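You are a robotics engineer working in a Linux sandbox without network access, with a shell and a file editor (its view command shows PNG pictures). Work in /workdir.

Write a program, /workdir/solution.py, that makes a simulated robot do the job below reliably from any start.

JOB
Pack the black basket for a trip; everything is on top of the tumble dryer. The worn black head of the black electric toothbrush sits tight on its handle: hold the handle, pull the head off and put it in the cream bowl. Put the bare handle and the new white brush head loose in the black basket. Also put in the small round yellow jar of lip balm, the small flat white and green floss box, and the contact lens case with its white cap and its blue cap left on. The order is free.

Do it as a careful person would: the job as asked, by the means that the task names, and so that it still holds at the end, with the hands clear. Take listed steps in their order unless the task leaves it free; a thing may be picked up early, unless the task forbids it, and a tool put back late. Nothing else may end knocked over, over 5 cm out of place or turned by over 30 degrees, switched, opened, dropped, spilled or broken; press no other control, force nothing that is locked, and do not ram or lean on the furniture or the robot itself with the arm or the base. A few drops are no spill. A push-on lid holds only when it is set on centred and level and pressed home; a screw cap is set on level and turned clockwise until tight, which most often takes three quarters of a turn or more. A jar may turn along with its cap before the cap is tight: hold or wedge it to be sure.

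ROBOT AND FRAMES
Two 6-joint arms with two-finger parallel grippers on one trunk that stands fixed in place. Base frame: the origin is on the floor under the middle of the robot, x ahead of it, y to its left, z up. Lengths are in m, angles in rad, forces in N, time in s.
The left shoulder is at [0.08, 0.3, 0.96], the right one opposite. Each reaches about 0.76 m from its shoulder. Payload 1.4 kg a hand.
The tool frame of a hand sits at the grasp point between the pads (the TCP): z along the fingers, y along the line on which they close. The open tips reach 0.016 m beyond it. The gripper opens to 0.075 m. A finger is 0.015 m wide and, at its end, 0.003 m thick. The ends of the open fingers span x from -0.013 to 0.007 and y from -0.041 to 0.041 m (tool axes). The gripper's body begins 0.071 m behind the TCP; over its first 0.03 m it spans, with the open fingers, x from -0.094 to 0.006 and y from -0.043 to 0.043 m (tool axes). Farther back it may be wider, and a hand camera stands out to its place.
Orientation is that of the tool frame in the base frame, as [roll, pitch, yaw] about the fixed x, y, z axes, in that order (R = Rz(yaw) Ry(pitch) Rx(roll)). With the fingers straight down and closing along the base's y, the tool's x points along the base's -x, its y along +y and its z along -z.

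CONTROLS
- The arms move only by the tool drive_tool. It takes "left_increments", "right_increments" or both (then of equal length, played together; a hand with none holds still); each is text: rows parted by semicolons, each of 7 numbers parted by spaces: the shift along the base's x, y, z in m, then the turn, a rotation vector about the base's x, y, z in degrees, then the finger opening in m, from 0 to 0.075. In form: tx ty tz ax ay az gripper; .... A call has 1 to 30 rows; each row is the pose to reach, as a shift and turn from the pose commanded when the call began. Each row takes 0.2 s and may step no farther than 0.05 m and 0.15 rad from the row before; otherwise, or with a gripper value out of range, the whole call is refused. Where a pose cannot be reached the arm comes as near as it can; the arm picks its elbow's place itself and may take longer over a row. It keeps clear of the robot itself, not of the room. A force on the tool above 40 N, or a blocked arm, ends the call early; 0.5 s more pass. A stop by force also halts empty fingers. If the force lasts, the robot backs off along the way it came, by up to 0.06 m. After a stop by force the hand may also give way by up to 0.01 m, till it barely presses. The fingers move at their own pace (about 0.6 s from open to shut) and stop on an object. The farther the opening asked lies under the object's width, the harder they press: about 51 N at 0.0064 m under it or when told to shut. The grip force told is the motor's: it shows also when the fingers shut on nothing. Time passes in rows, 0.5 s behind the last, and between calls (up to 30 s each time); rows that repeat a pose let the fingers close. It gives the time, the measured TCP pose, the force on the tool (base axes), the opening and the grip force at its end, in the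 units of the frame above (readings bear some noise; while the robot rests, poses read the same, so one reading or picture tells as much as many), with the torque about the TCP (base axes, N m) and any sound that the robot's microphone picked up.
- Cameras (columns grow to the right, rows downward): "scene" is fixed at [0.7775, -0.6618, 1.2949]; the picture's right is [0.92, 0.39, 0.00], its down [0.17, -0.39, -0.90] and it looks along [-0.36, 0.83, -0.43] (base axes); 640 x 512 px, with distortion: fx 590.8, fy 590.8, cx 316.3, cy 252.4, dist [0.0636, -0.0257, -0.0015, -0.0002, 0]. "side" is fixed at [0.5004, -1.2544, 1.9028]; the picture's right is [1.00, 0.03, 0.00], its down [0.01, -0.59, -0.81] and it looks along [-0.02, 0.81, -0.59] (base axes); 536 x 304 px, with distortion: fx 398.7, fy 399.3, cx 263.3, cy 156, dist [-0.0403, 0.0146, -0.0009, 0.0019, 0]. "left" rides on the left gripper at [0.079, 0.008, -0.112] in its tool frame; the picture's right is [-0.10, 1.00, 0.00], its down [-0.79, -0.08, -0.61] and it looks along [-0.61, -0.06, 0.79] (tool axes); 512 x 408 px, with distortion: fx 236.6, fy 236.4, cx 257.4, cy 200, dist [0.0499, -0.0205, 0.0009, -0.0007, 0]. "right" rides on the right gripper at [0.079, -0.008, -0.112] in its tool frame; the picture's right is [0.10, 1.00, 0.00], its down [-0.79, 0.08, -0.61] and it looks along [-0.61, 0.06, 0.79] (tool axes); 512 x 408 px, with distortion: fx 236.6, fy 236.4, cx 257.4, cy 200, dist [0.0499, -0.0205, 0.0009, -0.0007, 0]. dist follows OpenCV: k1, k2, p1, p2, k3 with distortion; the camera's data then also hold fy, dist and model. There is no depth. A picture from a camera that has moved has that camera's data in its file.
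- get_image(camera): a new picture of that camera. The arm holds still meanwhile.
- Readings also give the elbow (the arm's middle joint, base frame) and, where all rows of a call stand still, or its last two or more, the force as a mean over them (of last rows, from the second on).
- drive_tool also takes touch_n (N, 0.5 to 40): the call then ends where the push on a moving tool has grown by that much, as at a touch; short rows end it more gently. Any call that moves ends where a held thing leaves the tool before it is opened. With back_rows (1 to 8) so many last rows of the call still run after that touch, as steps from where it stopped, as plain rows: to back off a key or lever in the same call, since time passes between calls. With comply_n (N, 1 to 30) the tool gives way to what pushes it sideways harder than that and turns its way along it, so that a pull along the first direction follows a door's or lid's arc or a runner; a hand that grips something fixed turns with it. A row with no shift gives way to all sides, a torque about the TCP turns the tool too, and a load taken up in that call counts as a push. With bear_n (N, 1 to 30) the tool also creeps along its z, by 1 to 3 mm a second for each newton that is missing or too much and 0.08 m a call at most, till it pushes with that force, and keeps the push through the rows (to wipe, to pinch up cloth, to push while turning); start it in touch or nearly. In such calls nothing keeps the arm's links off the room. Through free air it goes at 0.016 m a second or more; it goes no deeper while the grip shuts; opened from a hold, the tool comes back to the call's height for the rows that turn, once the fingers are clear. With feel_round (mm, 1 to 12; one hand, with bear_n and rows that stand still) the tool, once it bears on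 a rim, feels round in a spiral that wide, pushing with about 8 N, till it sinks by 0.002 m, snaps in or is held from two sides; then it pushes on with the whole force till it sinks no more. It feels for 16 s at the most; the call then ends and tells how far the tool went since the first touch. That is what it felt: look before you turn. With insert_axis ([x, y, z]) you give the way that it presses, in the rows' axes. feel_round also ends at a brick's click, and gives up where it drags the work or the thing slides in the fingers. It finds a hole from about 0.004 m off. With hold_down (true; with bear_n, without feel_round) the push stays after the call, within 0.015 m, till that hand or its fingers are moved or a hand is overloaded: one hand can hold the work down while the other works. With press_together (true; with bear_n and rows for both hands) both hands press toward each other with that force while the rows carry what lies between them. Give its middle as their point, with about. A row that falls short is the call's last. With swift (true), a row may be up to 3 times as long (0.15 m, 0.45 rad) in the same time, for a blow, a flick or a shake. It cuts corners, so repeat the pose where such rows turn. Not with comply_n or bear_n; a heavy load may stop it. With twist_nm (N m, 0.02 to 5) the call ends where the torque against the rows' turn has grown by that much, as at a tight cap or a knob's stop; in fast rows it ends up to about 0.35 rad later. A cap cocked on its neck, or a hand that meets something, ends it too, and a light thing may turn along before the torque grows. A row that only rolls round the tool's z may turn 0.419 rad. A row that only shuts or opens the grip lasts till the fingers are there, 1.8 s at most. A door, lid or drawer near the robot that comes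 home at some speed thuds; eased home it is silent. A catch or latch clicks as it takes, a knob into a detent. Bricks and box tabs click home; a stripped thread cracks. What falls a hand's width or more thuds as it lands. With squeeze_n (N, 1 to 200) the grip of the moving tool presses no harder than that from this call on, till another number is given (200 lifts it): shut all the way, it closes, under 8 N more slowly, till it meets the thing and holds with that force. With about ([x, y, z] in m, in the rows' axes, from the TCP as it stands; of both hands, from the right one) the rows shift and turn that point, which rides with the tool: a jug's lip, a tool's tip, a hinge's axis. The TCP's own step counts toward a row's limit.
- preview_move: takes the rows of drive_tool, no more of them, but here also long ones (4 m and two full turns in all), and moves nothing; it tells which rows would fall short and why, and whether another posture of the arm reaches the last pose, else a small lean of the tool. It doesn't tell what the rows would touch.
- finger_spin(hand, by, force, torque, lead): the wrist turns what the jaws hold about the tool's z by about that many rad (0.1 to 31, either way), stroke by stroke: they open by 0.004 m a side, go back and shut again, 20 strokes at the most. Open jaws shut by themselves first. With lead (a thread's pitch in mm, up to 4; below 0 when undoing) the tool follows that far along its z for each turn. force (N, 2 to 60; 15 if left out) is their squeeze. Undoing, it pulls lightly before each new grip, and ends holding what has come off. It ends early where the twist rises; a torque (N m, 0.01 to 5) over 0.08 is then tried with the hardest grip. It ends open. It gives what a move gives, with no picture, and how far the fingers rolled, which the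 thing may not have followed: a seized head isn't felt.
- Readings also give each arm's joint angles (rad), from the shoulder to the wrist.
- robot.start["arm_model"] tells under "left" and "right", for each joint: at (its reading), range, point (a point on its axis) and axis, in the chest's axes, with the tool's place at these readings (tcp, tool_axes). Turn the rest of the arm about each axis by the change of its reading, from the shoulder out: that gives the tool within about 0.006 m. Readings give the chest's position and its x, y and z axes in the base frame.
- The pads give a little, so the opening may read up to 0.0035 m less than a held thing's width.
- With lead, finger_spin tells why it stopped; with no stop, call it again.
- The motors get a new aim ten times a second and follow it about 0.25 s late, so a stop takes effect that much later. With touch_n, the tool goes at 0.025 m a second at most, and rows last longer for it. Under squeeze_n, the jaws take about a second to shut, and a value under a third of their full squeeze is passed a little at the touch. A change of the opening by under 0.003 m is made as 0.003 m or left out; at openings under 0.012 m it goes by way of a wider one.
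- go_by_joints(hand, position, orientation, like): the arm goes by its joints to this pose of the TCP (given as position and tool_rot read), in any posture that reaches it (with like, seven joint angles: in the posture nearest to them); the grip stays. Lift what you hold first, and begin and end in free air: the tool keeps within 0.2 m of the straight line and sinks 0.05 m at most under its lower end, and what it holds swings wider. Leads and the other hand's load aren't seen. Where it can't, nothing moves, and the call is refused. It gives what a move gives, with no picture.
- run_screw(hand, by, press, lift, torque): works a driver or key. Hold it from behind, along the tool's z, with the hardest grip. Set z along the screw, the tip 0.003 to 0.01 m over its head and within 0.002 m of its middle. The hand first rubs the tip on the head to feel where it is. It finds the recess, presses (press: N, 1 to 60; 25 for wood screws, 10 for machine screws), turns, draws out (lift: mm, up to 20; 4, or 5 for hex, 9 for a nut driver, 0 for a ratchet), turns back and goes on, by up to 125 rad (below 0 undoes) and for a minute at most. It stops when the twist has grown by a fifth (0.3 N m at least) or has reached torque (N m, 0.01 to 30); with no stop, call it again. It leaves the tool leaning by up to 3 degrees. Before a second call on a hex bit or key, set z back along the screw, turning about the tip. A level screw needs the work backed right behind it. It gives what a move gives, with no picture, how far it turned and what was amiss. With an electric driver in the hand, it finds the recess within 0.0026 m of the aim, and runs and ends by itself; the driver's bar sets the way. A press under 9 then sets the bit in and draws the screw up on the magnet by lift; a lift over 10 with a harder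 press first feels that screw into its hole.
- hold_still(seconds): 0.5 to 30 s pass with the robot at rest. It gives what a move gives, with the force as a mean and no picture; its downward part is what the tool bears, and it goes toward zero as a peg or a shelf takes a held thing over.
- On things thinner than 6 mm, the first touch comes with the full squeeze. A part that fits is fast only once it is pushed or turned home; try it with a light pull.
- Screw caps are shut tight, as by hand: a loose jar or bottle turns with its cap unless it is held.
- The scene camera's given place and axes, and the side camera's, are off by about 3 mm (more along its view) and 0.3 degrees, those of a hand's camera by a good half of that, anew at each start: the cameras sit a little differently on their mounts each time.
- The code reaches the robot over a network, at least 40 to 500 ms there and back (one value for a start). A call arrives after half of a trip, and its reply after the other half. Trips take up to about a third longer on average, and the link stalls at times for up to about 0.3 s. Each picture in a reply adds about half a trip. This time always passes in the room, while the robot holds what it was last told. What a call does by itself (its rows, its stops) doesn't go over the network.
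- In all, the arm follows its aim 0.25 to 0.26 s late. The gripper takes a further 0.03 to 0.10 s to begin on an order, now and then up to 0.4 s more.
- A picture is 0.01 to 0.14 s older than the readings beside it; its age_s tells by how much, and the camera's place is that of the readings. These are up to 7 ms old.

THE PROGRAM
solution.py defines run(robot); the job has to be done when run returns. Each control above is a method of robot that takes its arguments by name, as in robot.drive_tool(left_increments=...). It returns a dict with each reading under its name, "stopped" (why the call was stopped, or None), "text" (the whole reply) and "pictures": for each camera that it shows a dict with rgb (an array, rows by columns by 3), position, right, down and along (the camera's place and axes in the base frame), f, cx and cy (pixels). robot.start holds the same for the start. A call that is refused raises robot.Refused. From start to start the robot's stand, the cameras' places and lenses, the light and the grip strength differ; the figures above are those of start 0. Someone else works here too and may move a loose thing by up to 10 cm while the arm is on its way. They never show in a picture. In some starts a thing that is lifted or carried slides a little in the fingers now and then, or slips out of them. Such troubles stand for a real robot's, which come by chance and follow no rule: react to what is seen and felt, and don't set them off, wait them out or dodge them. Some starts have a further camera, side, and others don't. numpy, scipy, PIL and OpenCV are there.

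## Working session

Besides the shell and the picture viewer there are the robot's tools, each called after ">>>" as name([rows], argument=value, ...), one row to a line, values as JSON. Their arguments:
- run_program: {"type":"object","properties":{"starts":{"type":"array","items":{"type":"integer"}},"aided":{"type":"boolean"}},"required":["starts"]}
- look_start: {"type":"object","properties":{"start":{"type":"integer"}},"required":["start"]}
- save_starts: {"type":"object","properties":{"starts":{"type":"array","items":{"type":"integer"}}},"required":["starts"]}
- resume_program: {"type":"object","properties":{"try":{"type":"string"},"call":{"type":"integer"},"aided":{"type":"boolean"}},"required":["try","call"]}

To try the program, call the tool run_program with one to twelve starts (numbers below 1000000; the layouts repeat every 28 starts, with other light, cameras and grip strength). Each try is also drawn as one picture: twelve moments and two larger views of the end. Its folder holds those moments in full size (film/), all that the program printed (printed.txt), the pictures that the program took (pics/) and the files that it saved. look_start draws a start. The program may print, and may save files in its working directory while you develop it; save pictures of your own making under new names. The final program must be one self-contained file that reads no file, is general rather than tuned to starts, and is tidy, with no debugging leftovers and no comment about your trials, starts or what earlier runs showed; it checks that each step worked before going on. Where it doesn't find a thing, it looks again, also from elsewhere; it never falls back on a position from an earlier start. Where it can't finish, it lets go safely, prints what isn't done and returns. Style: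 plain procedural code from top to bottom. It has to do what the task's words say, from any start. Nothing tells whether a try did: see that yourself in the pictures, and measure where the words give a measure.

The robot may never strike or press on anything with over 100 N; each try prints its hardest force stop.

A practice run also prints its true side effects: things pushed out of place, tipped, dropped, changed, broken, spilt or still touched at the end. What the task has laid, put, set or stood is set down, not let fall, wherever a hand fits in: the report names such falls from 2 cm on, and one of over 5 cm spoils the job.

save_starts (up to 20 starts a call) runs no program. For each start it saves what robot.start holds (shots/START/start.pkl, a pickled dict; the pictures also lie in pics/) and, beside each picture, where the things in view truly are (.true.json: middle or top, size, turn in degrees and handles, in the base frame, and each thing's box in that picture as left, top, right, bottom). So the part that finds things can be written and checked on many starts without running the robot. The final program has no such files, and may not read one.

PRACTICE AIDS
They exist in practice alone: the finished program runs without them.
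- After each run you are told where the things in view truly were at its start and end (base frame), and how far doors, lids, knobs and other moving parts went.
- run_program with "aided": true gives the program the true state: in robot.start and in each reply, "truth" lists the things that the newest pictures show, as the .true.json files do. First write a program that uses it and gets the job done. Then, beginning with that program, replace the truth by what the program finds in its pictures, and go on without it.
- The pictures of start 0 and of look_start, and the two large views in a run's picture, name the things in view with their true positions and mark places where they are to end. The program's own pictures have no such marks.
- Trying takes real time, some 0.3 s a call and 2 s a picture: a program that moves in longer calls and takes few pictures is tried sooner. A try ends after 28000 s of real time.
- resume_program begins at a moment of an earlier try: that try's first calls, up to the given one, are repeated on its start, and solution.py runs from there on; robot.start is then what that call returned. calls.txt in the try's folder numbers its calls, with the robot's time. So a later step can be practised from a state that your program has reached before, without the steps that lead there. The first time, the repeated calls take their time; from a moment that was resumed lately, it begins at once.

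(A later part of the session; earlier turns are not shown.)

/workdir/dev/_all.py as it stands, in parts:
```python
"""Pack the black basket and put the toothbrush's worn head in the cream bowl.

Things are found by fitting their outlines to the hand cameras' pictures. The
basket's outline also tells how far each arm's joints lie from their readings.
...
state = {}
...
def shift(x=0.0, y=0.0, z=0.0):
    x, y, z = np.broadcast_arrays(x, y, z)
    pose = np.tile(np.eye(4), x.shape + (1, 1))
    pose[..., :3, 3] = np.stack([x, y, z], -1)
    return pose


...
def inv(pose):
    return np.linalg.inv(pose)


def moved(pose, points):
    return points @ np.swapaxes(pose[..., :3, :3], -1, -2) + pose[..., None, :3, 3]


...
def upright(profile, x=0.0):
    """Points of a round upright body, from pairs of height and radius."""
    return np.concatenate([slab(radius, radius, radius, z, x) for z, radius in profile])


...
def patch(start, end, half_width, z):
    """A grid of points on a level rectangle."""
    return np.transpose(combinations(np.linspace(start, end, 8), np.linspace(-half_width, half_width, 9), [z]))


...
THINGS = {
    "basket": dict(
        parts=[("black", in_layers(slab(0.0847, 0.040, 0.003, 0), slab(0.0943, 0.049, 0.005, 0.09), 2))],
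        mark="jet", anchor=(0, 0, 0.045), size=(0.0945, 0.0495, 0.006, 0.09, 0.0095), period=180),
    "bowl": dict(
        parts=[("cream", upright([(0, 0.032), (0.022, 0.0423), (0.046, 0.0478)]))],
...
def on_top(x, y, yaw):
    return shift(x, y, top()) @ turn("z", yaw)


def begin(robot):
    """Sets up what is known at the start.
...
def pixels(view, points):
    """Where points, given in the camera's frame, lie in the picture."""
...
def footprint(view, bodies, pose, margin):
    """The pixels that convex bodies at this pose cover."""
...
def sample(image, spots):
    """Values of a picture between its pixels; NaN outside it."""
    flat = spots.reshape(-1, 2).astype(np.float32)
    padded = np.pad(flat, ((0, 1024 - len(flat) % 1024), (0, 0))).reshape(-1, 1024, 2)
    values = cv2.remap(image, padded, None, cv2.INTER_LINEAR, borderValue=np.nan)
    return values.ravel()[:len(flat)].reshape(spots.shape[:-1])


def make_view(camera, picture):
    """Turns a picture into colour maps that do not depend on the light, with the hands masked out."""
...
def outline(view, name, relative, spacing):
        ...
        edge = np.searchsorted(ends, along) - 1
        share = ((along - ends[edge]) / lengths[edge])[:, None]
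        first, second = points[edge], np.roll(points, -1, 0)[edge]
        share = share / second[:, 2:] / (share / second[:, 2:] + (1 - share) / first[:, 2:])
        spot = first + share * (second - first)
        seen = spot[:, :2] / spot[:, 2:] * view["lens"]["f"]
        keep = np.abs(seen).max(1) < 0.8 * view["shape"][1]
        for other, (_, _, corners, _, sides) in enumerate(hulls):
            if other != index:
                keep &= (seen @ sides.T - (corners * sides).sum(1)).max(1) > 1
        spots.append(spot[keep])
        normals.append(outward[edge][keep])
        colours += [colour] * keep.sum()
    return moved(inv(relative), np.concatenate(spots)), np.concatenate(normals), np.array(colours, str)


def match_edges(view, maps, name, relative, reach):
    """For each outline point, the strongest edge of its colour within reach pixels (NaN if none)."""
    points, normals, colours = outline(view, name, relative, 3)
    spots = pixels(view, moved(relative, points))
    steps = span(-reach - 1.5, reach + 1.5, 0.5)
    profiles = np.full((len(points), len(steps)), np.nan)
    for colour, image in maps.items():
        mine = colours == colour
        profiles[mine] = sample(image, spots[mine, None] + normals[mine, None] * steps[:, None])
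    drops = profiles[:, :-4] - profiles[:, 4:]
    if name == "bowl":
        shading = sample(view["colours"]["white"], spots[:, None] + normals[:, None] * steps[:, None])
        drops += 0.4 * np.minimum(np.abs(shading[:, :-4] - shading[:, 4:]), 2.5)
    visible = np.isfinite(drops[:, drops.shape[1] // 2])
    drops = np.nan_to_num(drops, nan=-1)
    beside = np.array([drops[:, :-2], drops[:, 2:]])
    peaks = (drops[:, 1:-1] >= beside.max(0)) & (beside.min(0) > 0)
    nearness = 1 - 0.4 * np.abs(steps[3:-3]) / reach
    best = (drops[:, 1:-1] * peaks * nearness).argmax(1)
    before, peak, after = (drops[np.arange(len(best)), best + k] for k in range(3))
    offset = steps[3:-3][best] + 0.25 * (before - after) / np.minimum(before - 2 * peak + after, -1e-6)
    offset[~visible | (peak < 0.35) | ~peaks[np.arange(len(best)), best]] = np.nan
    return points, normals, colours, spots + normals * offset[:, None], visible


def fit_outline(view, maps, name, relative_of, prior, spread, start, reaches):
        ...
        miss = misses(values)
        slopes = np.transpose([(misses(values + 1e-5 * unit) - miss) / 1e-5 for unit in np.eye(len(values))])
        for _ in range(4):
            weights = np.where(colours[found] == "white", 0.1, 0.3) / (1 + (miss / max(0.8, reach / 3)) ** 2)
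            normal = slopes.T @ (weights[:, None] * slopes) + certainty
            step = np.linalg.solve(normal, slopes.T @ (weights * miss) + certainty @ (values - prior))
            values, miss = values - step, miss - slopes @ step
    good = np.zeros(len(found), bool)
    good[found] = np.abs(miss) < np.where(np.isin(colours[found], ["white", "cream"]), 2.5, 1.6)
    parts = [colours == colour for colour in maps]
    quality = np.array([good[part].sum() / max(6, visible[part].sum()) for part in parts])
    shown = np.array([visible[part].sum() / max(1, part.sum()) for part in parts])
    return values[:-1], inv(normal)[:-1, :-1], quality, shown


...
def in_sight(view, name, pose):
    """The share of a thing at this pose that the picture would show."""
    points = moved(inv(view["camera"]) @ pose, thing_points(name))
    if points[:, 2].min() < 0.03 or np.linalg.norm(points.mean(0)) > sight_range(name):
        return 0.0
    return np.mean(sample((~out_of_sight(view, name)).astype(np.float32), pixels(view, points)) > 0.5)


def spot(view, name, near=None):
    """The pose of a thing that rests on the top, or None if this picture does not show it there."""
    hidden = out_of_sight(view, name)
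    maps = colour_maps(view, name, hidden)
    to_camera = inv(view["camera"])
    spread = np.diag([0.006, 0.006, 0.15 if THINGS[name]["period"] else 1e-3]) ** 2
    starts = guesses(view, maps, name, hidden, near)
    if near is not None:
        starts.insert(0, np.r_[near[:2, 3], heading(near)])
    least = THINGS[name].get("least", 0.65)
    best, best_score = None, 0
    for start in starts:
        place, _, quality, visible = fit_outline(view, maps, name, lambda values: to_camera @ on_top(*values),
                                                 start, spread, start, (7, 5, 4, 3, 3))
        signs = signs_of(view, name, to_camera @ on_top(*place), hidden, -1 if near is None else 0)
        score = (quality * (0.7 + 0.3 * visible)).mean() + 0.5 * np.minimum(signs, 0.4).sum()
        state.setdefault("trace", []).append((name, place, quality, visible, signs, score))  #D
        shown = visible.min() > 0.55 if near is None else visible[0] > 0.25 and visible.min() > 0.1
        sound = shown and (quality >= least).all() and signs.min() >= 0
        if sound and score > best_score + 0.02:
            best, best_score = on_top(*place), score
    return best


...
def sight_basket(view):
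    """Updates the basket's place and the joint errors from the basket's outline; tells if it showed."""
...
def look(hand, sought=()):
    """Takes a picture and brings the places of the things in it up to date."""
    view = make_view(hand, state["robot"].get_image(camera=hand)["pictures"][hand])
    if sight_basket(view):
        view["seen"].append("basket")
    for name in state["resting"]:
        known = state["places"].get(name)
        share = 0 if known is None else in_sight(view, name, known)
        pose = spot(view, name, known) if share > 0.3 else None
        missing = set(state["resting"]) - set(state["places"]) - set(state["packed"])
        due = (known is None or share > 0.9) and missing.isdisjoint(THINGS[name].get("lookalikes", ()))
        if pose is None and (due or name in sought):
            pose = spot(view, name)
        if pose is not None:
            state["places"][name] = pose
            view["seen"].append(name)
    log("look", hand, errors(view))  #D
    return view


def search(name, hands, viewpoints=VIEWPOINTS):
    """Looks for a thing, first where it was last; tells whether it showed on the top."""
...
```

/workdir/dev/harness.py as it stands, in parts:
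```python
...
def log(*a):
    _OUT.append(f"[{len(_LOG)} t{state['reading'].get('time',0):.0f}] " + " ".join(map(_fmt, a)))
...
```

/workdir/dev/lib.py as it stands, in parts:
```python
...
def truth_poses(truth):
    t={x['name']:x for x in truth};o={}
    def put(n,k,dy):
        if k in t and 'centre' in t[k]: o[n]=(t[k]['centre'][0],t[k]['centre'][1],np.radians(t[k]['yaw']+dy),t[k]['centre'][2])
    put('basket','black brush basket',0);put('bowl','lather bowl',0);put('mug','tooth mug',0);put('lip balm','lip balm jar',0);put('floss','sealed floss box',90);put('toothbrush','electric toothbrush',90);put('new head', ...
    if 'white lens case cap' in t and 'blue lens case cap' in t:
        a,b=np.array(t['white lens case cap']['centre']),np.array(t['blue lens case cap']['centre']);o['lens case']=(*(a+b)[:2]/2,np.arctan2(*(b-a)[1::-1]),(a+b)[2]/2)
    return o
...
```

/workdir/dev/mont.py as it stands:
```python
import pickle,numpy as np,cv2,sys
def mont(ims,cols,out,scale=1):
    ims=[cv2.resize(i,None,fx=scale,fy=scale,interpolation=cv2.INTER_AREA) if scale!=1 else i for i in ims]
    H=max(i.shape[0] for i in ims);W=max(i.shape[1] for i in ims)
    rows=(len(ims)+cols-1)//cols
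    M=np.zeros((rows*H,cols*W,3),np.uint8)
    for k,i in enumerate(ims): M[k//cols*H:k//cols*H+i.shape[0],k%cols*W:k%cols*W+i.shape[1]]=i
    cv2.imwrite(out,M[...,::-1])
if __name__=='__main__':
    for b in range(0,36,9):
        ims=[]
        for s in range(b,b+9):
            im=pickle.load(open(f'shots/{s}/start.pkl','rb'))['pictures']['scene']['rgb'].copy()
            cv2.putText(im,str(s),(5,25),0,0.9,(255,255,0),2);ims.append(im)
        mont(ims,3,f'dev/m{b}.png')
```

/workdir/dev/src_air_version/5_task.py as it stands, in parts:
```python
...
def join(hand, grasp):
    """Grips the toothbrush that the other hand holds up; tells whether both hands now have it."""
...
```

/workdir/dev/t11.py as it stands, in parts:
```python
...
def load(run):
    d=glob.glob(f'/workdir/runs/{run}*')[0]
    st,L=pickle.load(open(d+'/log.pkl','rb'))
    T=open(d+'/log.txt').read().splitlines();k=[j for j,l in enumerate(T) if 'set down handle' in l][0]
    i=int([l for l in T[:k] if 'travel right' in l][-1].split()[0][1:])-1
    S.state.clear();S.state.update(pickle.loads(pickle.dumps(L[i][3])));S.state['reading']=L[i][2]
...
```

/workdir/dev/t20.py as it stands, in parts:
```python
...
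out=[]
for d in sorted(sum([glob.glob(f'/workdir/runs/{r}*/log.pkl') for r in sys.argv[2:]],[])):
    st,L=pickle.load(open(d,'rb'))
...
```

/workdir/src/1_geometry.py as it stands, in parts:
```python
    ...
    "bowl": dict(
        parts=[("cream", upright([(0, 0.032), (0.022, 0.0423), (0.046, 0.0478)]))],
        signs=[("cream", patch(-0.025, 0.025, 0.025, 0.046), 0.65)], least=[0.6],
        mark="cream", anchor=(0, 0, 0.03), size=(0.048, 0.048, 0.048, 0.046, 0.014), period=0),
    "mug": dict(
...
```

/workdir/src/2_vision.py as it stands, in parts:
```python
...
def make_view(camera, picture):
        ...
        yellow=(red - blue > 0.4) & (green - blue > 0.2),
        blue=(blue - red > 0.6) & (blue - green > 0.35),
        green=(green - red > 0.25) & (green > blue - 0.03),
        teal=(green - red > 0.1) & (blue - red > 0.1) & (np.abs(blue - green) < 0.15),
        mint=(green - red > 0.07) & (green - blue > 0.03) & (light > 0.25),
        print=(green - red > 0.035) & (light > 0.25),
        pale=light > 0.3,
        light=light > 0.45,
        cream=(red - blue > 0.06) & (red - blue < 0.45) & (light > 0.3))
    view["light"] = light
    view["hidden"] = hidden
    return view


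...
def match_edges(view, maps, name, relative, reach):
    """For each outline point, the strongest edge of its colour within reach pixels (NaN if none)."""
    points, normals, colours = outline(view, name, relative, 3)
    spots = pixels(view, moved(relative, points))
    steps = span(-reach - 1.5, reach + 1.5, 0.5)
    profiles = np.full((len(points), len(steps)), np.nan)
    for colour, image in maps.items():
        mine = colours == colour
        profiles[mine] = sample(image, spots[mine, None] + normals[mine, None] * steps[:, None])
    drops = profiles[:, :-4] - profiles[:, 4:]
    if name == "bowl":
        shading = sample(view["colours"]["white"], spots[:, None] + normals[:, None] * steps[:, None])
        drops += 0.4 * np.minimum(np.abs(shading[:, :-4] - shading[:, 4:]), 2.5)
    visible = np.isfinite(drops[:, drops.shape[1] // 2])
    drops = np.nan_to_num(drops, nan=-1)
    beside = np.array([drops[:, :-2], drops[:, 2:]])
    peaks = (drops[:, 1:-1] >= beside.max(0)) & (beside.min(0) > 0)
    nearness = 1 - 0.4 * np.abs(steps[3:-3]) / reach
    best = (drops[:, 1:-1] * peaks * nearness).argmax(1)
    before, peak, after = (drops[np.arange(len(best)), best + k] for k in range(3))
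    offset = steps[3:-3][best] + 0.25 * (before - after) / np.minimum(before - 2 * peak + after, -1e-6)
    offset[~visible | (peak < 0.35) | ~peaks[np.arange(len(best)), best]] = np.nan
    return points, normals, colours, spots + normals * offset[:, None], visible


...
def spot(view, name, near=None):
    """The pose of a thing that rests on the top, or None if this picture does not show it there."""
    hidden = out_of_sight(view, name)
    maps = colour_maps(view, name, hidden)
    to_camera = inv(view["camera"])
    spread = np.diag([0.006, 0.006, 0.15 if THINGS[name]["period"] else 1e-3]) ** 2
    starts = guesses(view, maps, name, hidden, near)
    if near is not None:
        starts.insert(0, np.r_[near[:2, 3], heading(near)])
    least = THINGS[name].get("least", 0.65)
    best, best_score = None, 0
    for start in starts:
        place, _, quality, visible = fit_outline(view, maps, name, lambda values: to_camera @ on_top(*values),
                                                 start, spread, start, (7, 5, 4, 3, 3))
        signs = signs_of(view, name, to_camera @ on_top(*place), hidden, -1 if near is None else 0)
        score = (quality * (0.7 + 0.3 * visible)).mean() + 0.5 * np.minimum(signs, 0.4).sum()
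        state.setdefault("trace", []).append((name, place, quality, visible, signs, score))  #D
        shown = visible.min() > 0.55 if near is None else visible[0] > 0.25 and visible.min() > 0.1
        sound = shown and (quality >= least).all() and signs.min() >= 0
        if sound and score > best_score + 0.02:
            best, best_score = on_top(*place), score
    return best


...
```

View /workdir/dev/v.png

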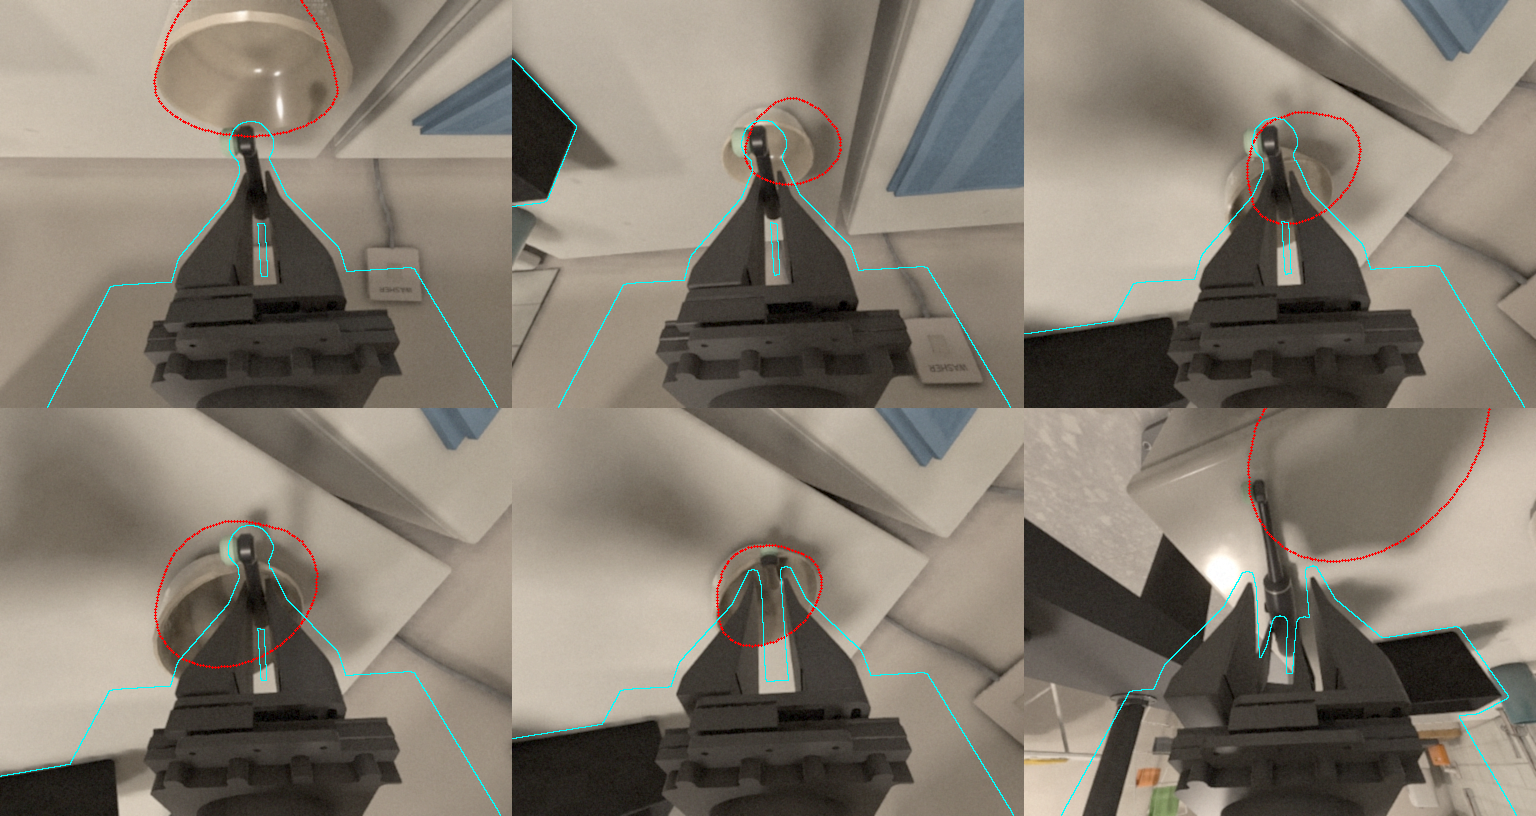

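```bash
cd /workdir/dev && cat > t22.py <<'E'
from lib import *
S.log=lambda *a:0
# cache of pictures that show the bowl
out=[]
for d in sorted(sum([glob.glob(f'/workdir/runs/{r}*/log.pkl') for r in sys.argv[2:]],[])):
    st,L=pickle.load(open(d,'rb'))
    S.begin(types.SimpleNamespace(start=st))
    tb=None
    lines=open(d.replace('.pkl','.txt')).read()
    for i,(n,k,o,sn) in enumerate(L):
        t=truth_poses(o.get('truth',[])).get('bowl')
        if t: tb=t
        if n!='get_image' or tb is None: continue
        import re
        if not re.search(r'\[%d t\d+\] look'%(i+1),lines): continue
        S.state.update(sn);h=k['camera']
        v=S.make_view(h,o['pictures'][h])
        if S.sight_basket(v): v['seen'].append('basket')
        T=S.on_top(tb[0],tb[1],0)
        share=S.in_sight(v,'bowl',T)
        st2={key:S.state[key] for key in S.state if key not in('robot','trace')}
        st2['reading']={a:b for a,b in st2['reading'].items() if a not in('pictures','truth','text')}
        out.append(dict(run=d.split('/')[3],i=i+1,hand=h,pic=o['pictures'][h],camera=v['camera'],state=pickle.loads(pickle.dumps(st2)),T=T,share=share,seen=v['seen']))
pickle.dump(out,open(sys.argv[1],'wb'));print(len(out),sum(o['share']>.3 for o in out))
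E
(python t22.py /tmp/c1.pkl 027_start6 024_start4 024_start50 024_start51 & python t22.py /tmp/c2.pkl 027_start7 025_ ; wait); ls -la /tmp/c?.pkl
```

```text
355 173
350 173
-rw-r--r-- 1 agent agent 225407130 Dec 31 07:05 /tmp/c1.pkl
-rw-r--r-- 1 agent agent 222231550 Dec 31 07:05 /tmp/c2.pkl
```

```bash
cd /workdir/dev && cat > bl.py <<'E'
from lib import *
S.log=lambda *a:0
np.set_printoptions(suppress=True,linewidth=170,precision=2)
def cases(files=('/tmp/c1.pkl','/tmp/c2.pkl')):
    for f in files:
        for c in pickle.load(open(f,'rb')): yield c
def load(c):
    S.state.clear();S.state.update(pickle.loads(pickle.dumps(c['state'])))
    v=S.make_view(c['hand'],c['pic']);v['camera']=c['camera'];v['seen']=list(c['seen'])
    return v
def box(v,T,pad=1.5):
    px=S.pixels(v,S.moved(S.inv(v['camera'])@T,S.THINGS['bowl']['parts'][0][1]))
    c=(px.min(0)+px.max(0))/2;r=(px.max(0)-px.min(0)).max()/2*pad
    return c,r
def crop(im,c,r,n=240):
    k=n/(2*r);M=np.array([[k,0,n/2-k*c[0]],[0,k,n/2-k*c[1]]])
    return cv2.warpAffine(im,M,(n,n),flags=cv2.INTER_LINEAR),M
E
cat > t23.py <<'E'
from bl import *
want=[('027_start73',164),('027_start73',166),('027_start73',168),('027_start73',120),('027_start73',216),('027_start72',163),('027_start70',218),('025_start58',210)]
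ims=[]
for c in cases():
    if (c['run'],c['i']) not in want: continue
    v=load(c);ce,r=box(v,c['T'])
    g=lambda a:np.repeat(np.clip(a,0,255).astype(np.uint8)[...,None],3,2)
    L=v['colours']['white'];C=v['colours']['cream']
    def mag(a): return np.hypot(cv2.Sobel(a,cv2.CV_32F,1,0,ksize=3),cv2.Sobel(a,cv2.CV_32F,0,1,ksize=3))/4
    for im in ((255*(c['pic']['rgb']/255.)**.65).astype(np.uint8),g(C*40+40),g(mag(L)*50),g(mag(L-cv2.GaussianBlur(L,(0,0),2.5))*120)):
        ims.append(crop(im,ce,r,200)[0])
mont(ims,8,'/workdir/dev/v.png')
E
python t23.py
```

```text
(no output)
```

View /workdir/dev/v.png

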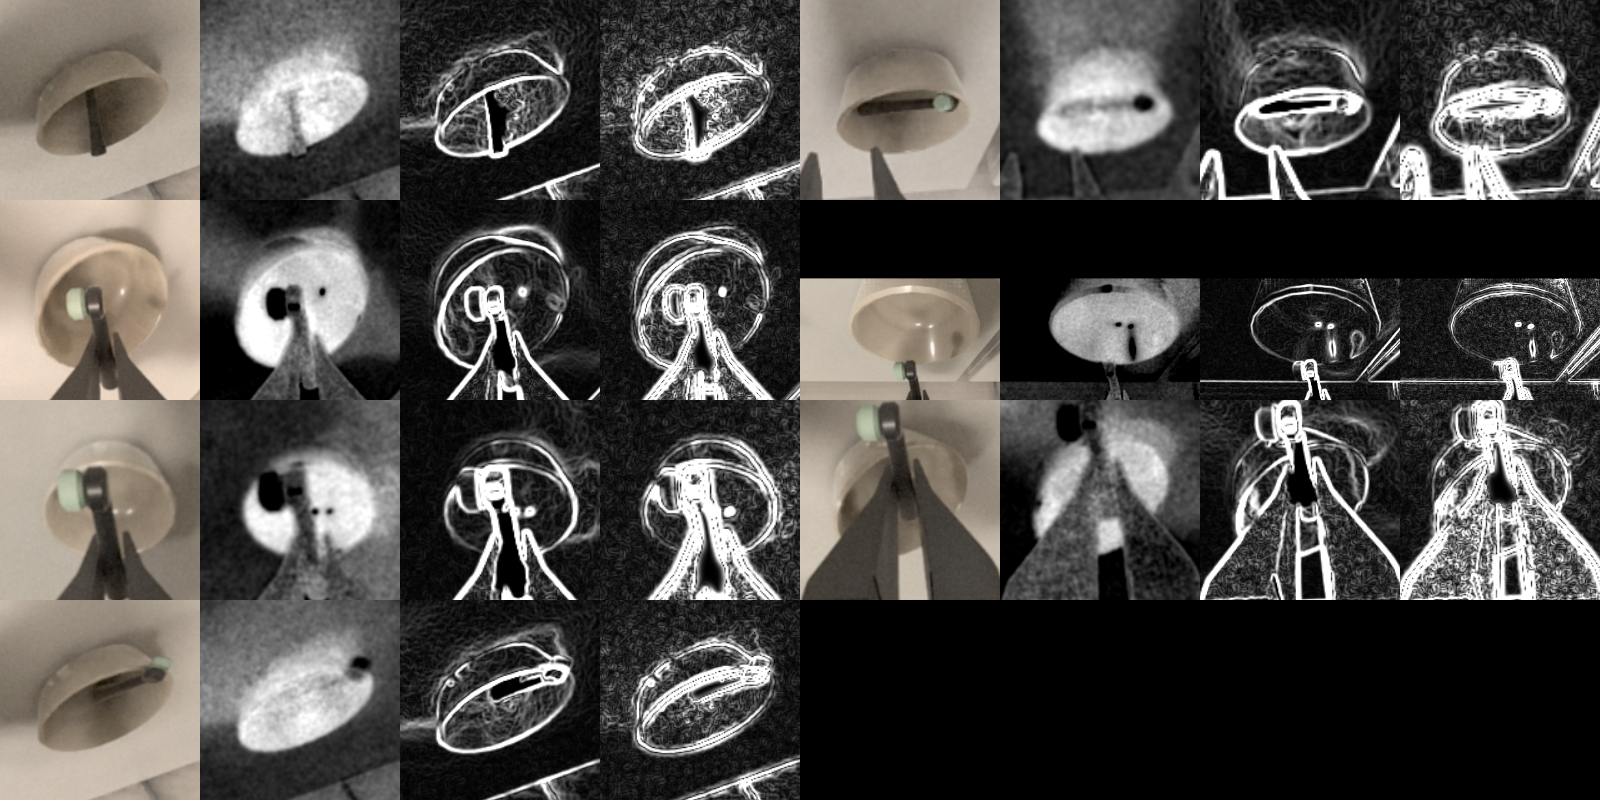

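```bash
cd /workdir/dev && cat > t24.py <<'E'
from bl import *
import importlib
var=sys.argv[1]
B=S.THINGS['bowl']
body=B['parts'][0][1].copy()
if 'rim' in var:
    r=float(var.split('rim')[1][:3])/1e4
    B['parts']=[('cream',S.upright([(0.046,r)]))];B['anchor']=(0,0,0.046)
if 'nosign' in var: B['signs']=[('cream',S.patch(-0.025,0.025,0.025,0.046),0.0)]
if 'sharp' in var:
    import inspect
    src=inspect.getsource(S.match_edges)
    old=src[src.index('    if name == "bowl":'):src.index('    visible = np.isfinite')]
    new='''    if name == "bowl":
        shading = sample(view["colours"]["crisp"], spots[:, None] + normals[:, None] * steps[:, None])
        drops = CW * np.clip(drops, -1, 1.5) + np.minimum(LW * np.abs(shading[:, :-4] - shading[:, 4:]), 1.2) - OFF
'''
    exec(src.replace(old,new),S.__dict__)
    S.CW,S.LW,S.OFF=map(float,sys.argv[2:5])
out=[]
rng=np.random.default_rng(0)
for c in cases():
    if c['share']<0.3 and c['i']%3: continue
    v=load(c);T=c['T']
    L=v['colours']['white'];v['colours']['crisp']=L-cv2.GaussianBlur(L,(0,0),3)
    rec=dict(run=c['run'],i=c['i'],hand=c['hand'],share=c['share'],T=T,cam=v['camera'],inside='worn head' in S.state['packed'],held=list(n for n,_ in S.state['held'].values()))
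    a=rng.uniform(0,6.28)
    for mode in ('near','all','masked'):
        if mode!='masked' and c['share']<.3: continue
        S.state['trace']=[]
        if mode=='masked': v['hidden']=v['hidden']|S.footprint(v,[body],T,3)
        S.spot(v,'bowl',S.shift(.02*np.cos(a),.02*np.sin(a))@T if mode=='near' else None)
        rec[mode]=[(p[:2]-T[:2,3],q[0],vis[0],sg[0],sc) for _,p,q,vis,sg,sc in S.state['trace']]
    out.append(rec)
pickle.dump(out,open('/tmp/r_%s.pkl'%'_'.join(sys.argv[1:]),'wb'))
E
cat > t25.py <<'E'
import pickle,numpy as np,sys
np.set_printoptions(suppress=True,linewidth=170,precision=2)
def pick(tr,mode,least,sgmin):
    best,bs=None,0
    for e,q,vis,sg,sc in tr:
        if (vis>.25 if mode=='near' else vis>.55) and q>=least and sg>=sgmin and sc>bs+.02: best,bs=(e,q,vis,sg),sc
    return best
for name in sys.argv[1:]:
    R=[r for r in pickle.load(open(f'/tmp/r_{name}.pkl','rb')) if r['i']>9]
    print('==',name)
    for least in (.6,.7,.8):
        s=''
        for mode in('near','all'):
          for sub,f in (('hold',lambda r:'worn head' in r['held'] and r['hand']=='left'),('rest',lambda r:not('worn head' in r['held'] and r['hand']=='left'))):
            X=[pick(r[mode],mode,least,0) for r in R if mode in r and f(r) and r['share']>(.3 if mode=='near' else .6)]
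            E=np.array([np.linalg.norm(x[0]) for x in X if x is not None])
            s+=f' | {mode} {sub} n{len(X)} miss {len(X)-len(E)} med {np.median(E)*1e3:.0f} >20:{(E>.02).sum()} >30:{(E>.03).sum()}'
        s+=' | masked %d/%d'%(sum(pick(r['masked'],'all',least,0) is not None for r in R),len(R))
        print(least,s)
E
(python t24.py base & python t24.py rim470; wait); (python t24.py rim470sharp 0.6 0.6 0.1 & python t24.py sharp 0.6 0.6 0.1; wait); python t25.py base rim470 rim470sharp_0.6_0.6_0.1 sharp_0.6_0.6_0.1
```

```text
== base
0.6  | near hold n33 miss 6 med 13 >20:1 >30:1 | near rest n229 miss 31 med 10 >20:5 >30:2 | all hold n32 miss 6 med 15 >20:6 >30:1 | all rest n174 miss 27 med 10 >20:13 >30:8 | masked 15/380
0.7  | near hold n33 miss 13 med 12 >20:0 >30:0 | near rest n229 miss 39 med 10 >20:2 >30:0 | all hold n32 miss 13 med 13 >20:2 >30:0 | all rest n174 miss 36 med 9 >20:5 >30:2 | masked 10/380
0.8  | near hold n33 miss 17 med 13 >20:0 >30:0 | near rest n229 miss 47 med 10 >20:1 >30:0 | all hold n32 miss 19 med 13 >20:1 >30:0 | all rest n174 miss 39 med 9 >20:3 >30:0 | masked 1/380
== rim470
0.6  | near hold n33 miss 11 med 11 >20:2 >30:0 | near rest n229 miss 43 med 9 >20:18 >30:8 | all hold n32 miss 9 med 11 >20:4 >30:1 | all rest n174 miss 14 med 11 >20:50 >30:46 | masked 32/380
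0.7  | near hold n33 miss 14 med 11 >20:1 >30:0 | near rest n229 miss 58 med 8 >20:9 >30:4 | all hold n32 miss 13 med 11 >20:3 >30:1 | all rest n174 miss 30 med 10 >20:36 >30:32 | masked 18/380
0.8  | near hold n33 miss 18 med 11 >20:1 >30:0 | near rest n229 miss 70 med 8 >20:3 >30:1 | all hold n32 miss 19 med 11 >20:2 >30:1 | all rest n174 miss 55 med 8 >20:12 >30:12 | masked 3/380
== rim470sharp_0.6_0.6_0.1
0.6  | near hold n33 miss 5 med 11 >20:2 >30:0 | near rest n229 miss 37 med 9 >20:10 >30:4 | all hold n32 miss 10 med 10 >20:2 >30:0 | all rest n174 miss 17 med 11 >20:37 >30:35 | masked 8/380
0.7  | near hold n33 miss 9 med 11 >20:1 >30:0 | near rest n229 miss 43 med 9 >20:7 >30:2 | all hold n32 miss 13 med 10 >20:1 >30:0 | all rest n174 miss 29 med 10 >20:25 >30:24 | masked 2/380
0.8  | near hold n33 miss 11 med 11 >20:1 >30:0 | near rest n229 miss 56 med 9 >20:1 >30:1 | all hold n32 miss 15 med 10 >20:1 >30:0 | all rest n174 miss 38 med 9 >20:16 >30:15 | masked 2/380
== sharp_0.6_0.6_0.1
0.6  | near hold n33 miss 6 med 11 >20:0 >30:0 | near rest n229 miss 27 med 10 >20:5 >30:0 | all hold n32 miss 10 med 11 >20:2 >30:0 | all rest n174 miss 33 med 10 >20:7 >30:1 | masked 0/380
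0.7  | near hold n33 miss 8 med 11 >20:0 >30:0 | near rest n229 miss 32 med 10 >20:4 >30:0 | all hold n32 miss 11 med 11 >20:3 >30:0 | all rest n174 miss 36 med 10 >20:4 >30:0 | masked 0/380
0.8  | near hold n33 miss 14 med 10 >20:0 >30:0 | near rest n229 miss 36 med 10 >20:3 >30:0 | all hold n32 miss 16 med 10 >20:1 >30:0 | all rest n174 miss 39 med 10 >20:2 >30:0 | masked 0/380
```

```bash
cd /workdir/dev && cat > t24.py <<'E'
from bl import *
import inspect
var=sys.argv[1]
B=S.THINGS['bowl']
body=B['parts'][0][1].copy()
def patch(fn,*pairs):
    src=inspect.getsource(fn)
    for old,new in pairs:
        assert old in src,old
        src=src.replace(old,new)
    exec(src,S.__dict__)
if 'R' in var:
    B['parts']=B['parts']+[('inside',S.upright([(0.046,0.0465)]))]
    patch(S.outline,('if other != index:','if other != index and name != "bowl":'))
    patch(S.fit_outline,('["white", "cream"]','["white", "cream", "inside"]'))
    B['least']=[.6,.6]
if 'W' in var: patch(S.spot,('(7, 5, 4, 3, 3)','(14, 10, 7, 5, 4, 3, 3)'))
if 'V' in var: patch(S.spot,('(7, 5, 4, 3, 3)','(20, 14, 10, 7, 5, 4, 3, 3)'))
if 'S' in var: B['signs']=[('cream',S.patch(-0.025,0.025,0.025,0.046),0.5)]
src=inspect.getsource(S.match_edges)
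old=src[src.index('    if name == "bowl":'):src.index('    visible = np.isfinite')]
new='''    if name == "bowl":
        shading = sample(view["colours"]["crisp"], spots[:, None] + normals[:, None] * steps[:, None])
        drops = CW * np.clip(drops, -1, 1.5) + np.minimum(LW * np.abs(shading[:, :-4] - shading[:, 4:]), 1.2) - OFF
'''
exec(src.replace(old,new),S.__dict__)
S.CW,S.LW,S.OFF=map(float,sys.argv[2:5])
out=[]
rng=np.random.default_rng(0)
for c in cases():
    if c['share']<0.3 and c['i']%3: continue
    v=load(c);T=c['T']
    L=v['colours']['white'];v['colours']['crisp']=L-cv2.GaussianBlur(L,(0,0),3);v['colours']['inside']=v['colours']['cream']
    if 'S' in var: v['marks']['cream']=(v['colours']['cream']>1.5)&(v['colours']['cream']<8)
    if 'M' in var: v['hidden']=v['hidden']|(cv2.dilate(v['marks']['mint'].astype(np.uint8),np.ones((9,9),np.uint8))>0)
    rec=dict(run=c['run'],i=c['i'],hand=c['hand'],share=c['share'],T=T,cam=v['camera'],inside='worn head' in S.state['packed'],held=list(n for n,_ in S.state['held'].values()))
    a=rng.uniform(0,6.28)
    for mode in ('near','all','masked'):
        if mode!='masked' and c['share']<.3: continue
        S.state['trace']=[]
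        if mode=='masked': v['hidden']=v['hidden']|S.footprint(v,[body],T,3)
        S.spot(v,'bowl',S.shift(.02*np.cos(a),.02*np.sin(a))@T if mode=='near' else None)
        rec[mode]=[(p[:2]-T[:2,3],q.min(),vis.min(),sg[0],sc) for _,p,q,vis,sg,sc in S.state['trace']]
    out.append(rec)
pickle.dump(out,open('/tmp/r_%s.pkl'%'_'.join(sys.argv[1:]),'wb'))
E
time ( (for v in W WS RWS; do python t24.py $v 0.6 0.6 0.1; done) & (for v in WSM RWSM RVSM; do python t24.py $v 0.6 0.6 0.1; done); wait); python t25.py {W,WS,WSM,RWS,RWSM,RVSM}_0.6_0.6_0.1
```

```text
== W_0.6_0.6_0.1
0.6  | near hold n33 miss 2 med 11 >20:1 >30:0 | near rest n229 miss 24 med 10 >20:5 >30:0 | all hold n32 miss 7 med 10 >20:1 >30:0 | all rest n174 miss 33 med 10 >20:2 >30:0 | masked 0/380
0.7  | near hold n33 miss 2 med 11 >20:1 >30:0 | near rest n229 miss 30 med 10 >20:3 >30:0 | all hold n32 miss 8 med 10 >20:1 >30:0 | all rest n174 miss 35 med 10 >20:2 >30:0 | masked 0/380
0.8  | near hold n33 miss 5 med 11 >20:1 >30:0 | near rest n229 miss 31 med 10 >20:3 >30:0 | all hold n32 miss 8 med 10 >20:1 >30:0 | all rest n174 miss 37 med 10 >20:2 >30:0 | masked 0/380
== WS_0.6_0.6_0.1
0.6  | near hold n33 miss 1 med 11 >20:1 >30:0 | near rest n229 miss 2 med 10 >20:5 >30:0 | all hold n32 miss 6 med 11 >20:1 >30:0 | all rest n174 miss 16 med 10 >20:1 >30:0 | masked 1/380
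0.7  | near hold n33 miss 1 med 11 >20:1 >30:0 | near rest n229 miss 5 med 10 >20:4 >30:0 | all hold n32 miss 7 med 11 >20:1 >30:0 | all rest n174 miss 17 med 10 >20:1 >30:0 | masked 0/380
0.8  | near hold n33 miss 4 med 11 >20:1 >30:0 | near rest n229 miss 6 med 10 >20:4 >30:0 | all hold n32 miss 8 med 11 >20:1 >30:0 | all rest n174 miss 17 med 10 >20:1 >30:0 | masked 0/380
== WSM_0.6_0.6_0.1
0.6  | near hold n33 miss 1 med 11 >20:1 >30:0 | near rest n229 miss 3 med 10 >20:4 >30:0 | all hold n32 miss 6 med 12 >20:1 >30:0 | all rest n174 miss 16 med 10 >20:1 >30:0 | masked 1/380
0.7  | near hold n33 miss 2 med 11 >20:1 >30:0 | near rest n229 miss 6 med 10 >20:3 >30:0 | all hold n32 miss 7 med 12 >20:1 >30:0 | all rest n174 miss 17 med 10 >20:1 >30:0 | masked 0/380
0.8  | near hold n33 miss 4 med 11 >20:1 >30:0 | near rest n229 miss 8 med 10 >20:3 >30:0 | all hold n32 miss 8 med 12 >20:1 >30:0 | all rest n174 miss 17 med 10 >20:1 >30:0 | masked 0/380
== RWS_0.6_0.6_0.1
0.6  | near hold n33 miss 1 med 12 >20:2 >30:0 | near rest n229 miss 3 med 9 >20:1 >30:0 | all hold n32 miss 5 med 12 >20:1 >30:0 | all rest n174 miss 20 med 9 >20:1 >30:0 | masked 1/380
0.7  | near hold n33 miss 1 med 12 >20:2 >30:0 | near rest n229 miss 4 med 9 >20:1 >30:0 | all hold n32 miss 7 med 12 >20:1 >30:0 | all rest n174 miss 20 med 9 >20:1 >30:0 | masked 0/380
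0.8  | near hold n33 miss 2 med 12 >20:1 >30:0 | near rest n229 miss 12 med 9 >20:1 >30:0 | all hold n32 miss 7 med 12 >20:1 >30:0 | all rest n174 miss 22 med 9 >20:1 >30:0 | masked 0/380
== RWSM_0.6_0.6_0.1
0.6  | near hold n33 miss 1 med 12 >20:2 >30:0 | near rest n229 miss 4 med 9 >20:1 >30:0 | all hold n32 miss 6 med 12 >20:1 >30:0 | all rest n174 miss 21 med 9 >20:0 >30:0 | masked 1/380
0.7  | near hold n33 miss 2 med 12 >20:2 >30:0 | near rest n229 miss 5 med 9 >20:1 >30:0 | all hold n32 miss 8 med 12 >20:1 >30:0 | all rest n174 miss 21 med 9 >20:0 >30:0 | masked 0/380
0.8  | near hold n33 miss 3 med 12 >20:1 >30:0 | near rest n229 miss 14 med 9 >20:1 >30:0 | all hold n32 miss 8 med 12 >20:1 >30:0 | all rest n174 miss 23 med 9 >20:0 >30:0 | masked 0/380
== RVSM_0.6_0.6_0.1
0.6  | near hold n33 miss 1 med 11 >20:1 >30:0 | near rest n229 miss 4 med 9 >20:3 >30:0 | all hold n32 miss 5 med 12 >20:1 >30:0 | all rest n174 miss 20 med 9 >20:0 >30:0 | masked 0/380
0.7  | near hold n33 miss 1 med 11 >20:1 >30:0 | near rest n229 miss 7 med 9 >20:3 >30:0 | all hold n32 miss 5 med 12 >20:1 >30:0 | all rest n174 miss 20 med 9 >20:0 >30:0 | masked 0/380
0.8  | near hold n33 miss 1 med 11 >20:1 >30:0 | near rest n229 miss 11 med 9 >20:3 >30:0 | all hold n32 miss 6 med 12 >20:1 >30:0 | all rest n174 miss 21 med 9 >20:0 >30:0 | masked 0/380
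real	3m47.601s
user	6m58.770s
sys	0m6.664s
```

```bash
cd /workdir/dev && (python t24.py VS 0.6 0.6 0.1 & python t24.py VS 0.7 0.6 0.1; wait); python t25.py VS_0.6_0.6_0.1 VS_0.7_0.6_0.1; python - <<'E'
import pickle,numpy as np,glob,json,sys
sys.argv=sys.argv[:1]
from t25 import pick
st,L=pickle.load(open('/workdir/runs/027_start73/log.pkl','rb'))
print([t for t in st['truth'] if 'bowl' in t['name']])
R=[r for r in pickle.load(open('/tmp/r_VS_0.6_0.6_0.1.pkl','rb')) if r['i']>9 and 'near' in r]
rows=[]
for r in R:
    b=pick(r['near'],'near',.7,0)
    d=r['T'][:3,3]+[0,0,.03]-r['cam'][:3,3];u=d[:2]/np.linalg.norm(d[:2])
    if b is None: print('miss',r['run'],r['i'],r['share'],r['held'],[np.array([np.linalg.norm(t[0]),*t[1:]]) for t in sorted(r['near'],key=lambda t:-t[-1])[:1]]);continue
    if np.linalg.norm(b[0])>.02: print('far',r['run'],r['i'],b[0]*1e3,b[1:],r['held'])
    rows.append((np.linalg.norm(d),np.degrees(np.arctan2(-d[2],np.linalg.norm(d[:2]))),b[0]@u*1e3,(b[0]@[-u[1],u[0]])*1e3,r['hand']=='left'))
rows=np.array(rows)
for lo,hi in((0,.15),(.15,.22),(.22,.3),(.3,.4),(.4,.6)):
  for h in(1,0):
    X=rows[(rows[:,0]>lo)&(rows[:,0]<=hi)&(rows[:,4]==h)]
    if len(X): print(lo,hi,h,len(X),'mean',X.mean(0),'sd',X.std(0))
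E
```

```text
== VS_0.6_0.6_0.1
0.6  | near hold n33 miss 1 med 10 >20:1 >30:0 | near rest n229 miss 2 med 10 >20:6 >30:0 | all hold n32 miss 5 med 11 >20:1 >30:0 | all rest n174 miss 16 med 10 >20:2 >30:1 | masked 2/380
0.7  | near hold n33 miss 1 med 10 >20:1 >30:0 | near rest n229 miss 2 med 10 >20:6 >30:0 | all hold n32 miss 6 med 11 >20:1 >30:0 | all rest n174 miss 16 med 10 >20:2 >30:1 | masked 0/380
0.8  | near hold n33 miss 1 med 10 >20:1 >30:0 | near rest n229 miss 5 med 10 >20:5 >30:0 | all hold n32 miss 6 med 11 >20:1 >30:0 | all rest n174 miss 17 med 10 >20:1 >30:0 | masked 0/380
== VS_0.7_0.6_0.1
0.6  | near hold n33 miss 1 med 10 >20:1 >30:0 | near rest n229 miss 1 med 11 >20:7 >30:0 | all hold n32 miss 4 med 11 >20:2 >30:1 | all rest n174 miss 16 med 10 >20:4 >30:0 | masked 4/380
0.7  | near hold n33 miss 1 med 10 >20:1 >30:0 | near rest n229 miss 2 med 10 >20:6 >30:0 | all hold n32 miss 6 med 11 >20:1 >30:0 | all rest n174 miss 16 med 10 >20:4 >30:0 | masked 0/380
0.8  | near hold n33 miss 1 med 10 >20:1 >30:0 | near rest n229 miss 4 med 11 >20:6 >30:0 | all hold n32 miss 6 med 11 >20:1 >30:0 | all rest n174 miss 16 med 10 >20:4 >30:0 | masked 0/380
[{'name': 'lather bowl', 'centre': [0.6, 0.27, 0.873], 'size': [0.096, 0.091, 0.046], 'yaw': -90.0, 'tilt': 0, 'foot_top_z': [0.85, 0.896]}]
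far 024_start50 166 [-13.39  16.46] (np.float64(0.9586776859504132), np.float64(0.8581560283687943), np.float64(0.4803921580314636)) ['worn head', 'handle']
far 024_start51 195 [ 16.61 -14.26] (np.float64(0.9310344827586207), np.float64(0.5742574257425742), np.float64(0.20933449268341064)) ['handle']
far 024_start51 214 [ 16.45 -12.34] (np.float64(0.9649122807017544), np.float64(0.8769230769230769), np.float64(0.44809067249298096)) []
miss 025_start49 116 0.38 [] [array([0.03, 0.33, 0.56, 0.  , 0.29])]
miss 025_start55 164 0.82 ['worn head', 'handle'] [array([0.01, 0.58, 0.79, 0.  , 0.54])]
miss 025_start58 75 0.34 ['lens case'] [array([ 0.02,  1.  ,  0.38, -0.  ,  0.81])]
far 025_start59 72 [ 6.86 19.  ] (np.float64(1.0), np.float64(0.5490196078431373), np.float64(0.3726806640625)) ['lens case']
far 027_start70 75 [ 8.97 20.35] (np.float64(1.0), np.float64(0.5102040816326531), np.int64(0)) ['lens case']
far 027_start72 75 [18.52 14.58] (np.float64(1.0), np.float64(0.3125), np.int64(0)) ['lens case']
far 027_start72 192 [-13.52  25.65] (np.float64(0.7083333333333334), np.float64(0.4247787610619469), np.int64(0)) ['handle']
0 0.15 1 14 mean [ 0.14 32.14  4.58  2.63  1.  ] sd [0.   3.09 5.21 8.08 0.  ]
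0.15 0.22 1 17 mean [ 0.18 42.1  -0.56  5.43  1.  ] sd [0.02 8.18 7.91 7.49 0.  ]
0.22 0.3 1 33 mean [ 0.29 25.36  4.09  3.35  1.  ] sd [0.01 4.54 4.64 5.19 0.  ]
0.3 0.4 1 93 mean [ 0.34 26.38  4.98 -0.49  1.  ] sd [0.02 8.   5.82 7.95 0.  ]
0.3 0.4 0 17 mean [ 0.38 17.76  5.93 -8.31  0.  ] sd [0.01 1.05 5.26 6.59 0.  ]
0.4 0.6 1 31 mean [ 0.46 27.39  6.5   0.12  1.  ] sd [0.02 1.68 4.35 8.32 0.  ]
0.4 0.6 0 56 mean [ 0.43 21.    6.04 -3.33  0.  ] sd [0.02 2.28 8.32 7.39 0.  ]
```

```bash
cd /workdir/dev && cp -r ../src src_v7 && grep -n '"light"\]' ../src/*.py *.py | head; python - <<'E'
from ed import sub
sub('1_geometry.py',
('''        signs=[("cream", patch(-0.025, 0.025, 0.025, 0.046), 0.65)], least=[0.6],
''','''        signs=[("cream", patch(-0.025, 0.025, 0.025, 0.046), 0.5)], least=[0.7],
'''),
('''upright([(0, 0.032), (0.022, 0.0423), (0.046, 0.0478)])''','''upright([(0, 0.0315), (0.022, 0.0416), (0.046, 0.047)])'''))
sub('2_vision.py',
('''        cream=(red - blue > 0.06) & (red - blue < 0.45) & (light > 0.3))
    view["light"] = light
''','''        cream=(view["colours"]["cream"] > 1.5) & (view["colours"]["cream"] < 8))
    view["detail"] = view["colours"]["white"] - cv2.GaussianBlur(view["colours"]["white"], (0, 0), 3)
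'''),
('''        shading = sample(view["colours"]["white"], spots[:, None] + normals[:, None] * steps[:, None])
        drops += 0.4 * np.minimum(np.abs(shading[:, :-4] - shading[:, 4:]), 2.5)
''','''        # Its shadow has nearly the same tint, but only the bowl has sharp edges.
        detail = sample(view["detail"], spots[:, None] + normals[:, None] * steps[:, None])
        drops = 0.6 * (np.clip(drops, -1, 1.5) + np.minimum(np.abs(detail[:, :-4] - detail[:, 4:]), 2)) - 0.1
'''),
('''    least = THINGS[name].get("least", 0.65)
''','''    least = THINGS[name].get("least", 0.65)
    reaches = (20, 14, 10, 7, 5, 4, 3, 3) if name == "bowl" else (7, 5, 4, 3, 3)
'''),
('''start, spread, start, (7, 5, 4, 3, 3))''','''start, spread, start, reaches)'''))
E
cat > t26.py <<'E'
from bl import *
body=S.THINGS['bowl']['parts'][0][1]
out=[]
rng=np.random.default_rng(0)
for c in cases():
    if c['share']<0.3 and c['i']%3: continue
    v=load(c);T=c['T']
    rec=dict(run=c['run'],i=c['i'],hand=c['hand'],share=c['share'],T=T,cam=v['camera'],inside='worn head' in S.state['packed'],held=list(n for n,_ in S.state['held'].values()))
    a=rng.uniform(0,6.28)
    for mode in ('near','all','masked'):
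        if mode!='masked' and c['share']<.3: continue
        S.state['trace']=[]
        if mode=='masked': v['hidden']=v['hidden']|S.footprint(v,[body],T,3)
        S.spot(v,'bowl',S.shift(.02*np.cos(a),.02*np.sin(a))@T if mode=='near' else None)
        rec[mode]=[(p[:2]-T[:2,3],q.min(),vis.min(),sg[0],sc) for _,p,q,vis,sg,sc in S.state['trace']]
    out.append(rec)
pickle.dump(out,open('/tmp/r_%s.pkl'%'_'.join(sys.argv[1:]),'wb'))
E
python t26.py new; python t25.py new; python - <<'E'
import pickle,numpy as np,sys
from t25 import pick
R=[r for r in pickle.load(open('/tmp/r_new.pkl','rb')) if r['i']<=9 and 'all' in r]
X=[(r['run'],r['i'],round(r['share'],2),pick(r['all'],'all',.7,0)) for r in R]
print(len(X),'miss',[x[:3] for x in X if x[3] is None]);print([ (x[:2],(x[3][0]*1e3).round()) for x in X if x[3] is not None and np.linalg.norm(x[3][0])>.025])
E
python v2.py 027_start73:164:bowl 027_start73:166:bowl 027_start73:168:bowl 027_start73:216:bowl 025_start55:164:bowl 024_start50:166:bowl
```

```text
../src/2_vision.py:98:    view["light"] = light
_all.py:427:    view["light"] = light
== new
0.6  | near hold n33 miss 1 med 10 >20:1 >30:0 | near rest n229 miss 1 med 10 >20:5 >30:0 | all hold n32 miss 3 med 11 >20:2 >30:0 | all rest n174 miss 15 med 10 >20:1 >30:0 | masked 2/380
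0.7  | near hold n33 miss 1 med 10 >20:1 >30:0 | near rest n229 miss 2 med 10 >20:4 >30:0 | all hold n32 miss 7 med 10 >20:1 >30:0 | all rest n174 miss 15 med 10 >20:1 >30:0 | masked 0/380
0.8  | near hold n33 miss 1 med 10 >20:1 >30:0 | near rest n229 miss 4 med 10 >20:3 >30:0 | all hold n32 miss 7 med 10 >20:1 >30:0 | all rest n174 miss 15 med 10 >20:1 >30:0 | masked 0/380
84 miss [('024_start47', 3, np.float64(0.9)), ('024_start50', 3, np.float64(0.74)), ('027_start66', 3, np.float64(0.76)), ('027_start72', 3, np.float64(0.9))]
[(('024_start46', 3), array([ 41., -16.])), (('024_start49', 3), array([ 52., -19.])), (('025_start49', 3), array([ 57., -14.]))]
027_start73:164:bowl found share 0.74 (array([0.6 , 0.28, 0.  ]), array([0.97]), array([0.6]), array([0.38, 0.  ]), np.float64(1.0382825821587163)) (array([ 0.6 ,  0.28, -0.  ]), array([0.96]), array([0.6]), array([0.37, 0.  ]), np.float64(1.029025110148976))
027_start73:166:bowl found share 0.68 (array([ 0.6 ,  0.28, -0.  ]), array([1.]), array([0.81]), array([0, 0]), np.float64(0.9426966292134831)) (array([ 0.6 ,  0.28, -0.  ]), array([0.99]), array([0.81]), array([0, 0]), np.float64(0.9296036204744069))
027_start73:168:bowl found share 0.68 (array([ 0.6 ,  0.29, -0.  ]), array([0.73]), array([0.54]), array([0, 0]), np.float64(0.6254558204768583)) (array([0.59, 0.33, 0.  ]), array([0.39]), array([0.83]), array([-0.01,  0.  ]), np.float64(0.36586299191821703))
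027_start73:216:bowl found share 1.00 (array([0.6 , 0.28, 0.  ]), array([0.97]), array([1.]), array([0.5, 0. ]), np.float64(1.1693877551020408)) (array([0.6 , 0.28, 0.  ]), array([0.97]), array([1.]), array([0.5, 0. ]), np.float64(1.1693877551020408))
025_start55:164:bowl found share 0.86 (array([ 0.6 ,  0.33, -0.  ]), array([1.]), array([0.83]), array([0, 0]), np.float64(0.95)) (array([ 0.6 ,  0.33, -0.  ]), array([0.99]), array([0.83]), array([0, 0]), np.float64(0.940952380952381))
024_start50:166:bowl found share 0.88 (array([0.59, 0.34, 0.  ]), array([0.98]), array([0.86]), array([0.48, 0.  ]), np.float64(1.1355017709563164)) (array([0.59, 0.34, 0.  ]), array([0.94]), array([0.86]), array([0.48, 0.  ]), np.float64(1.1037898465171192))
```

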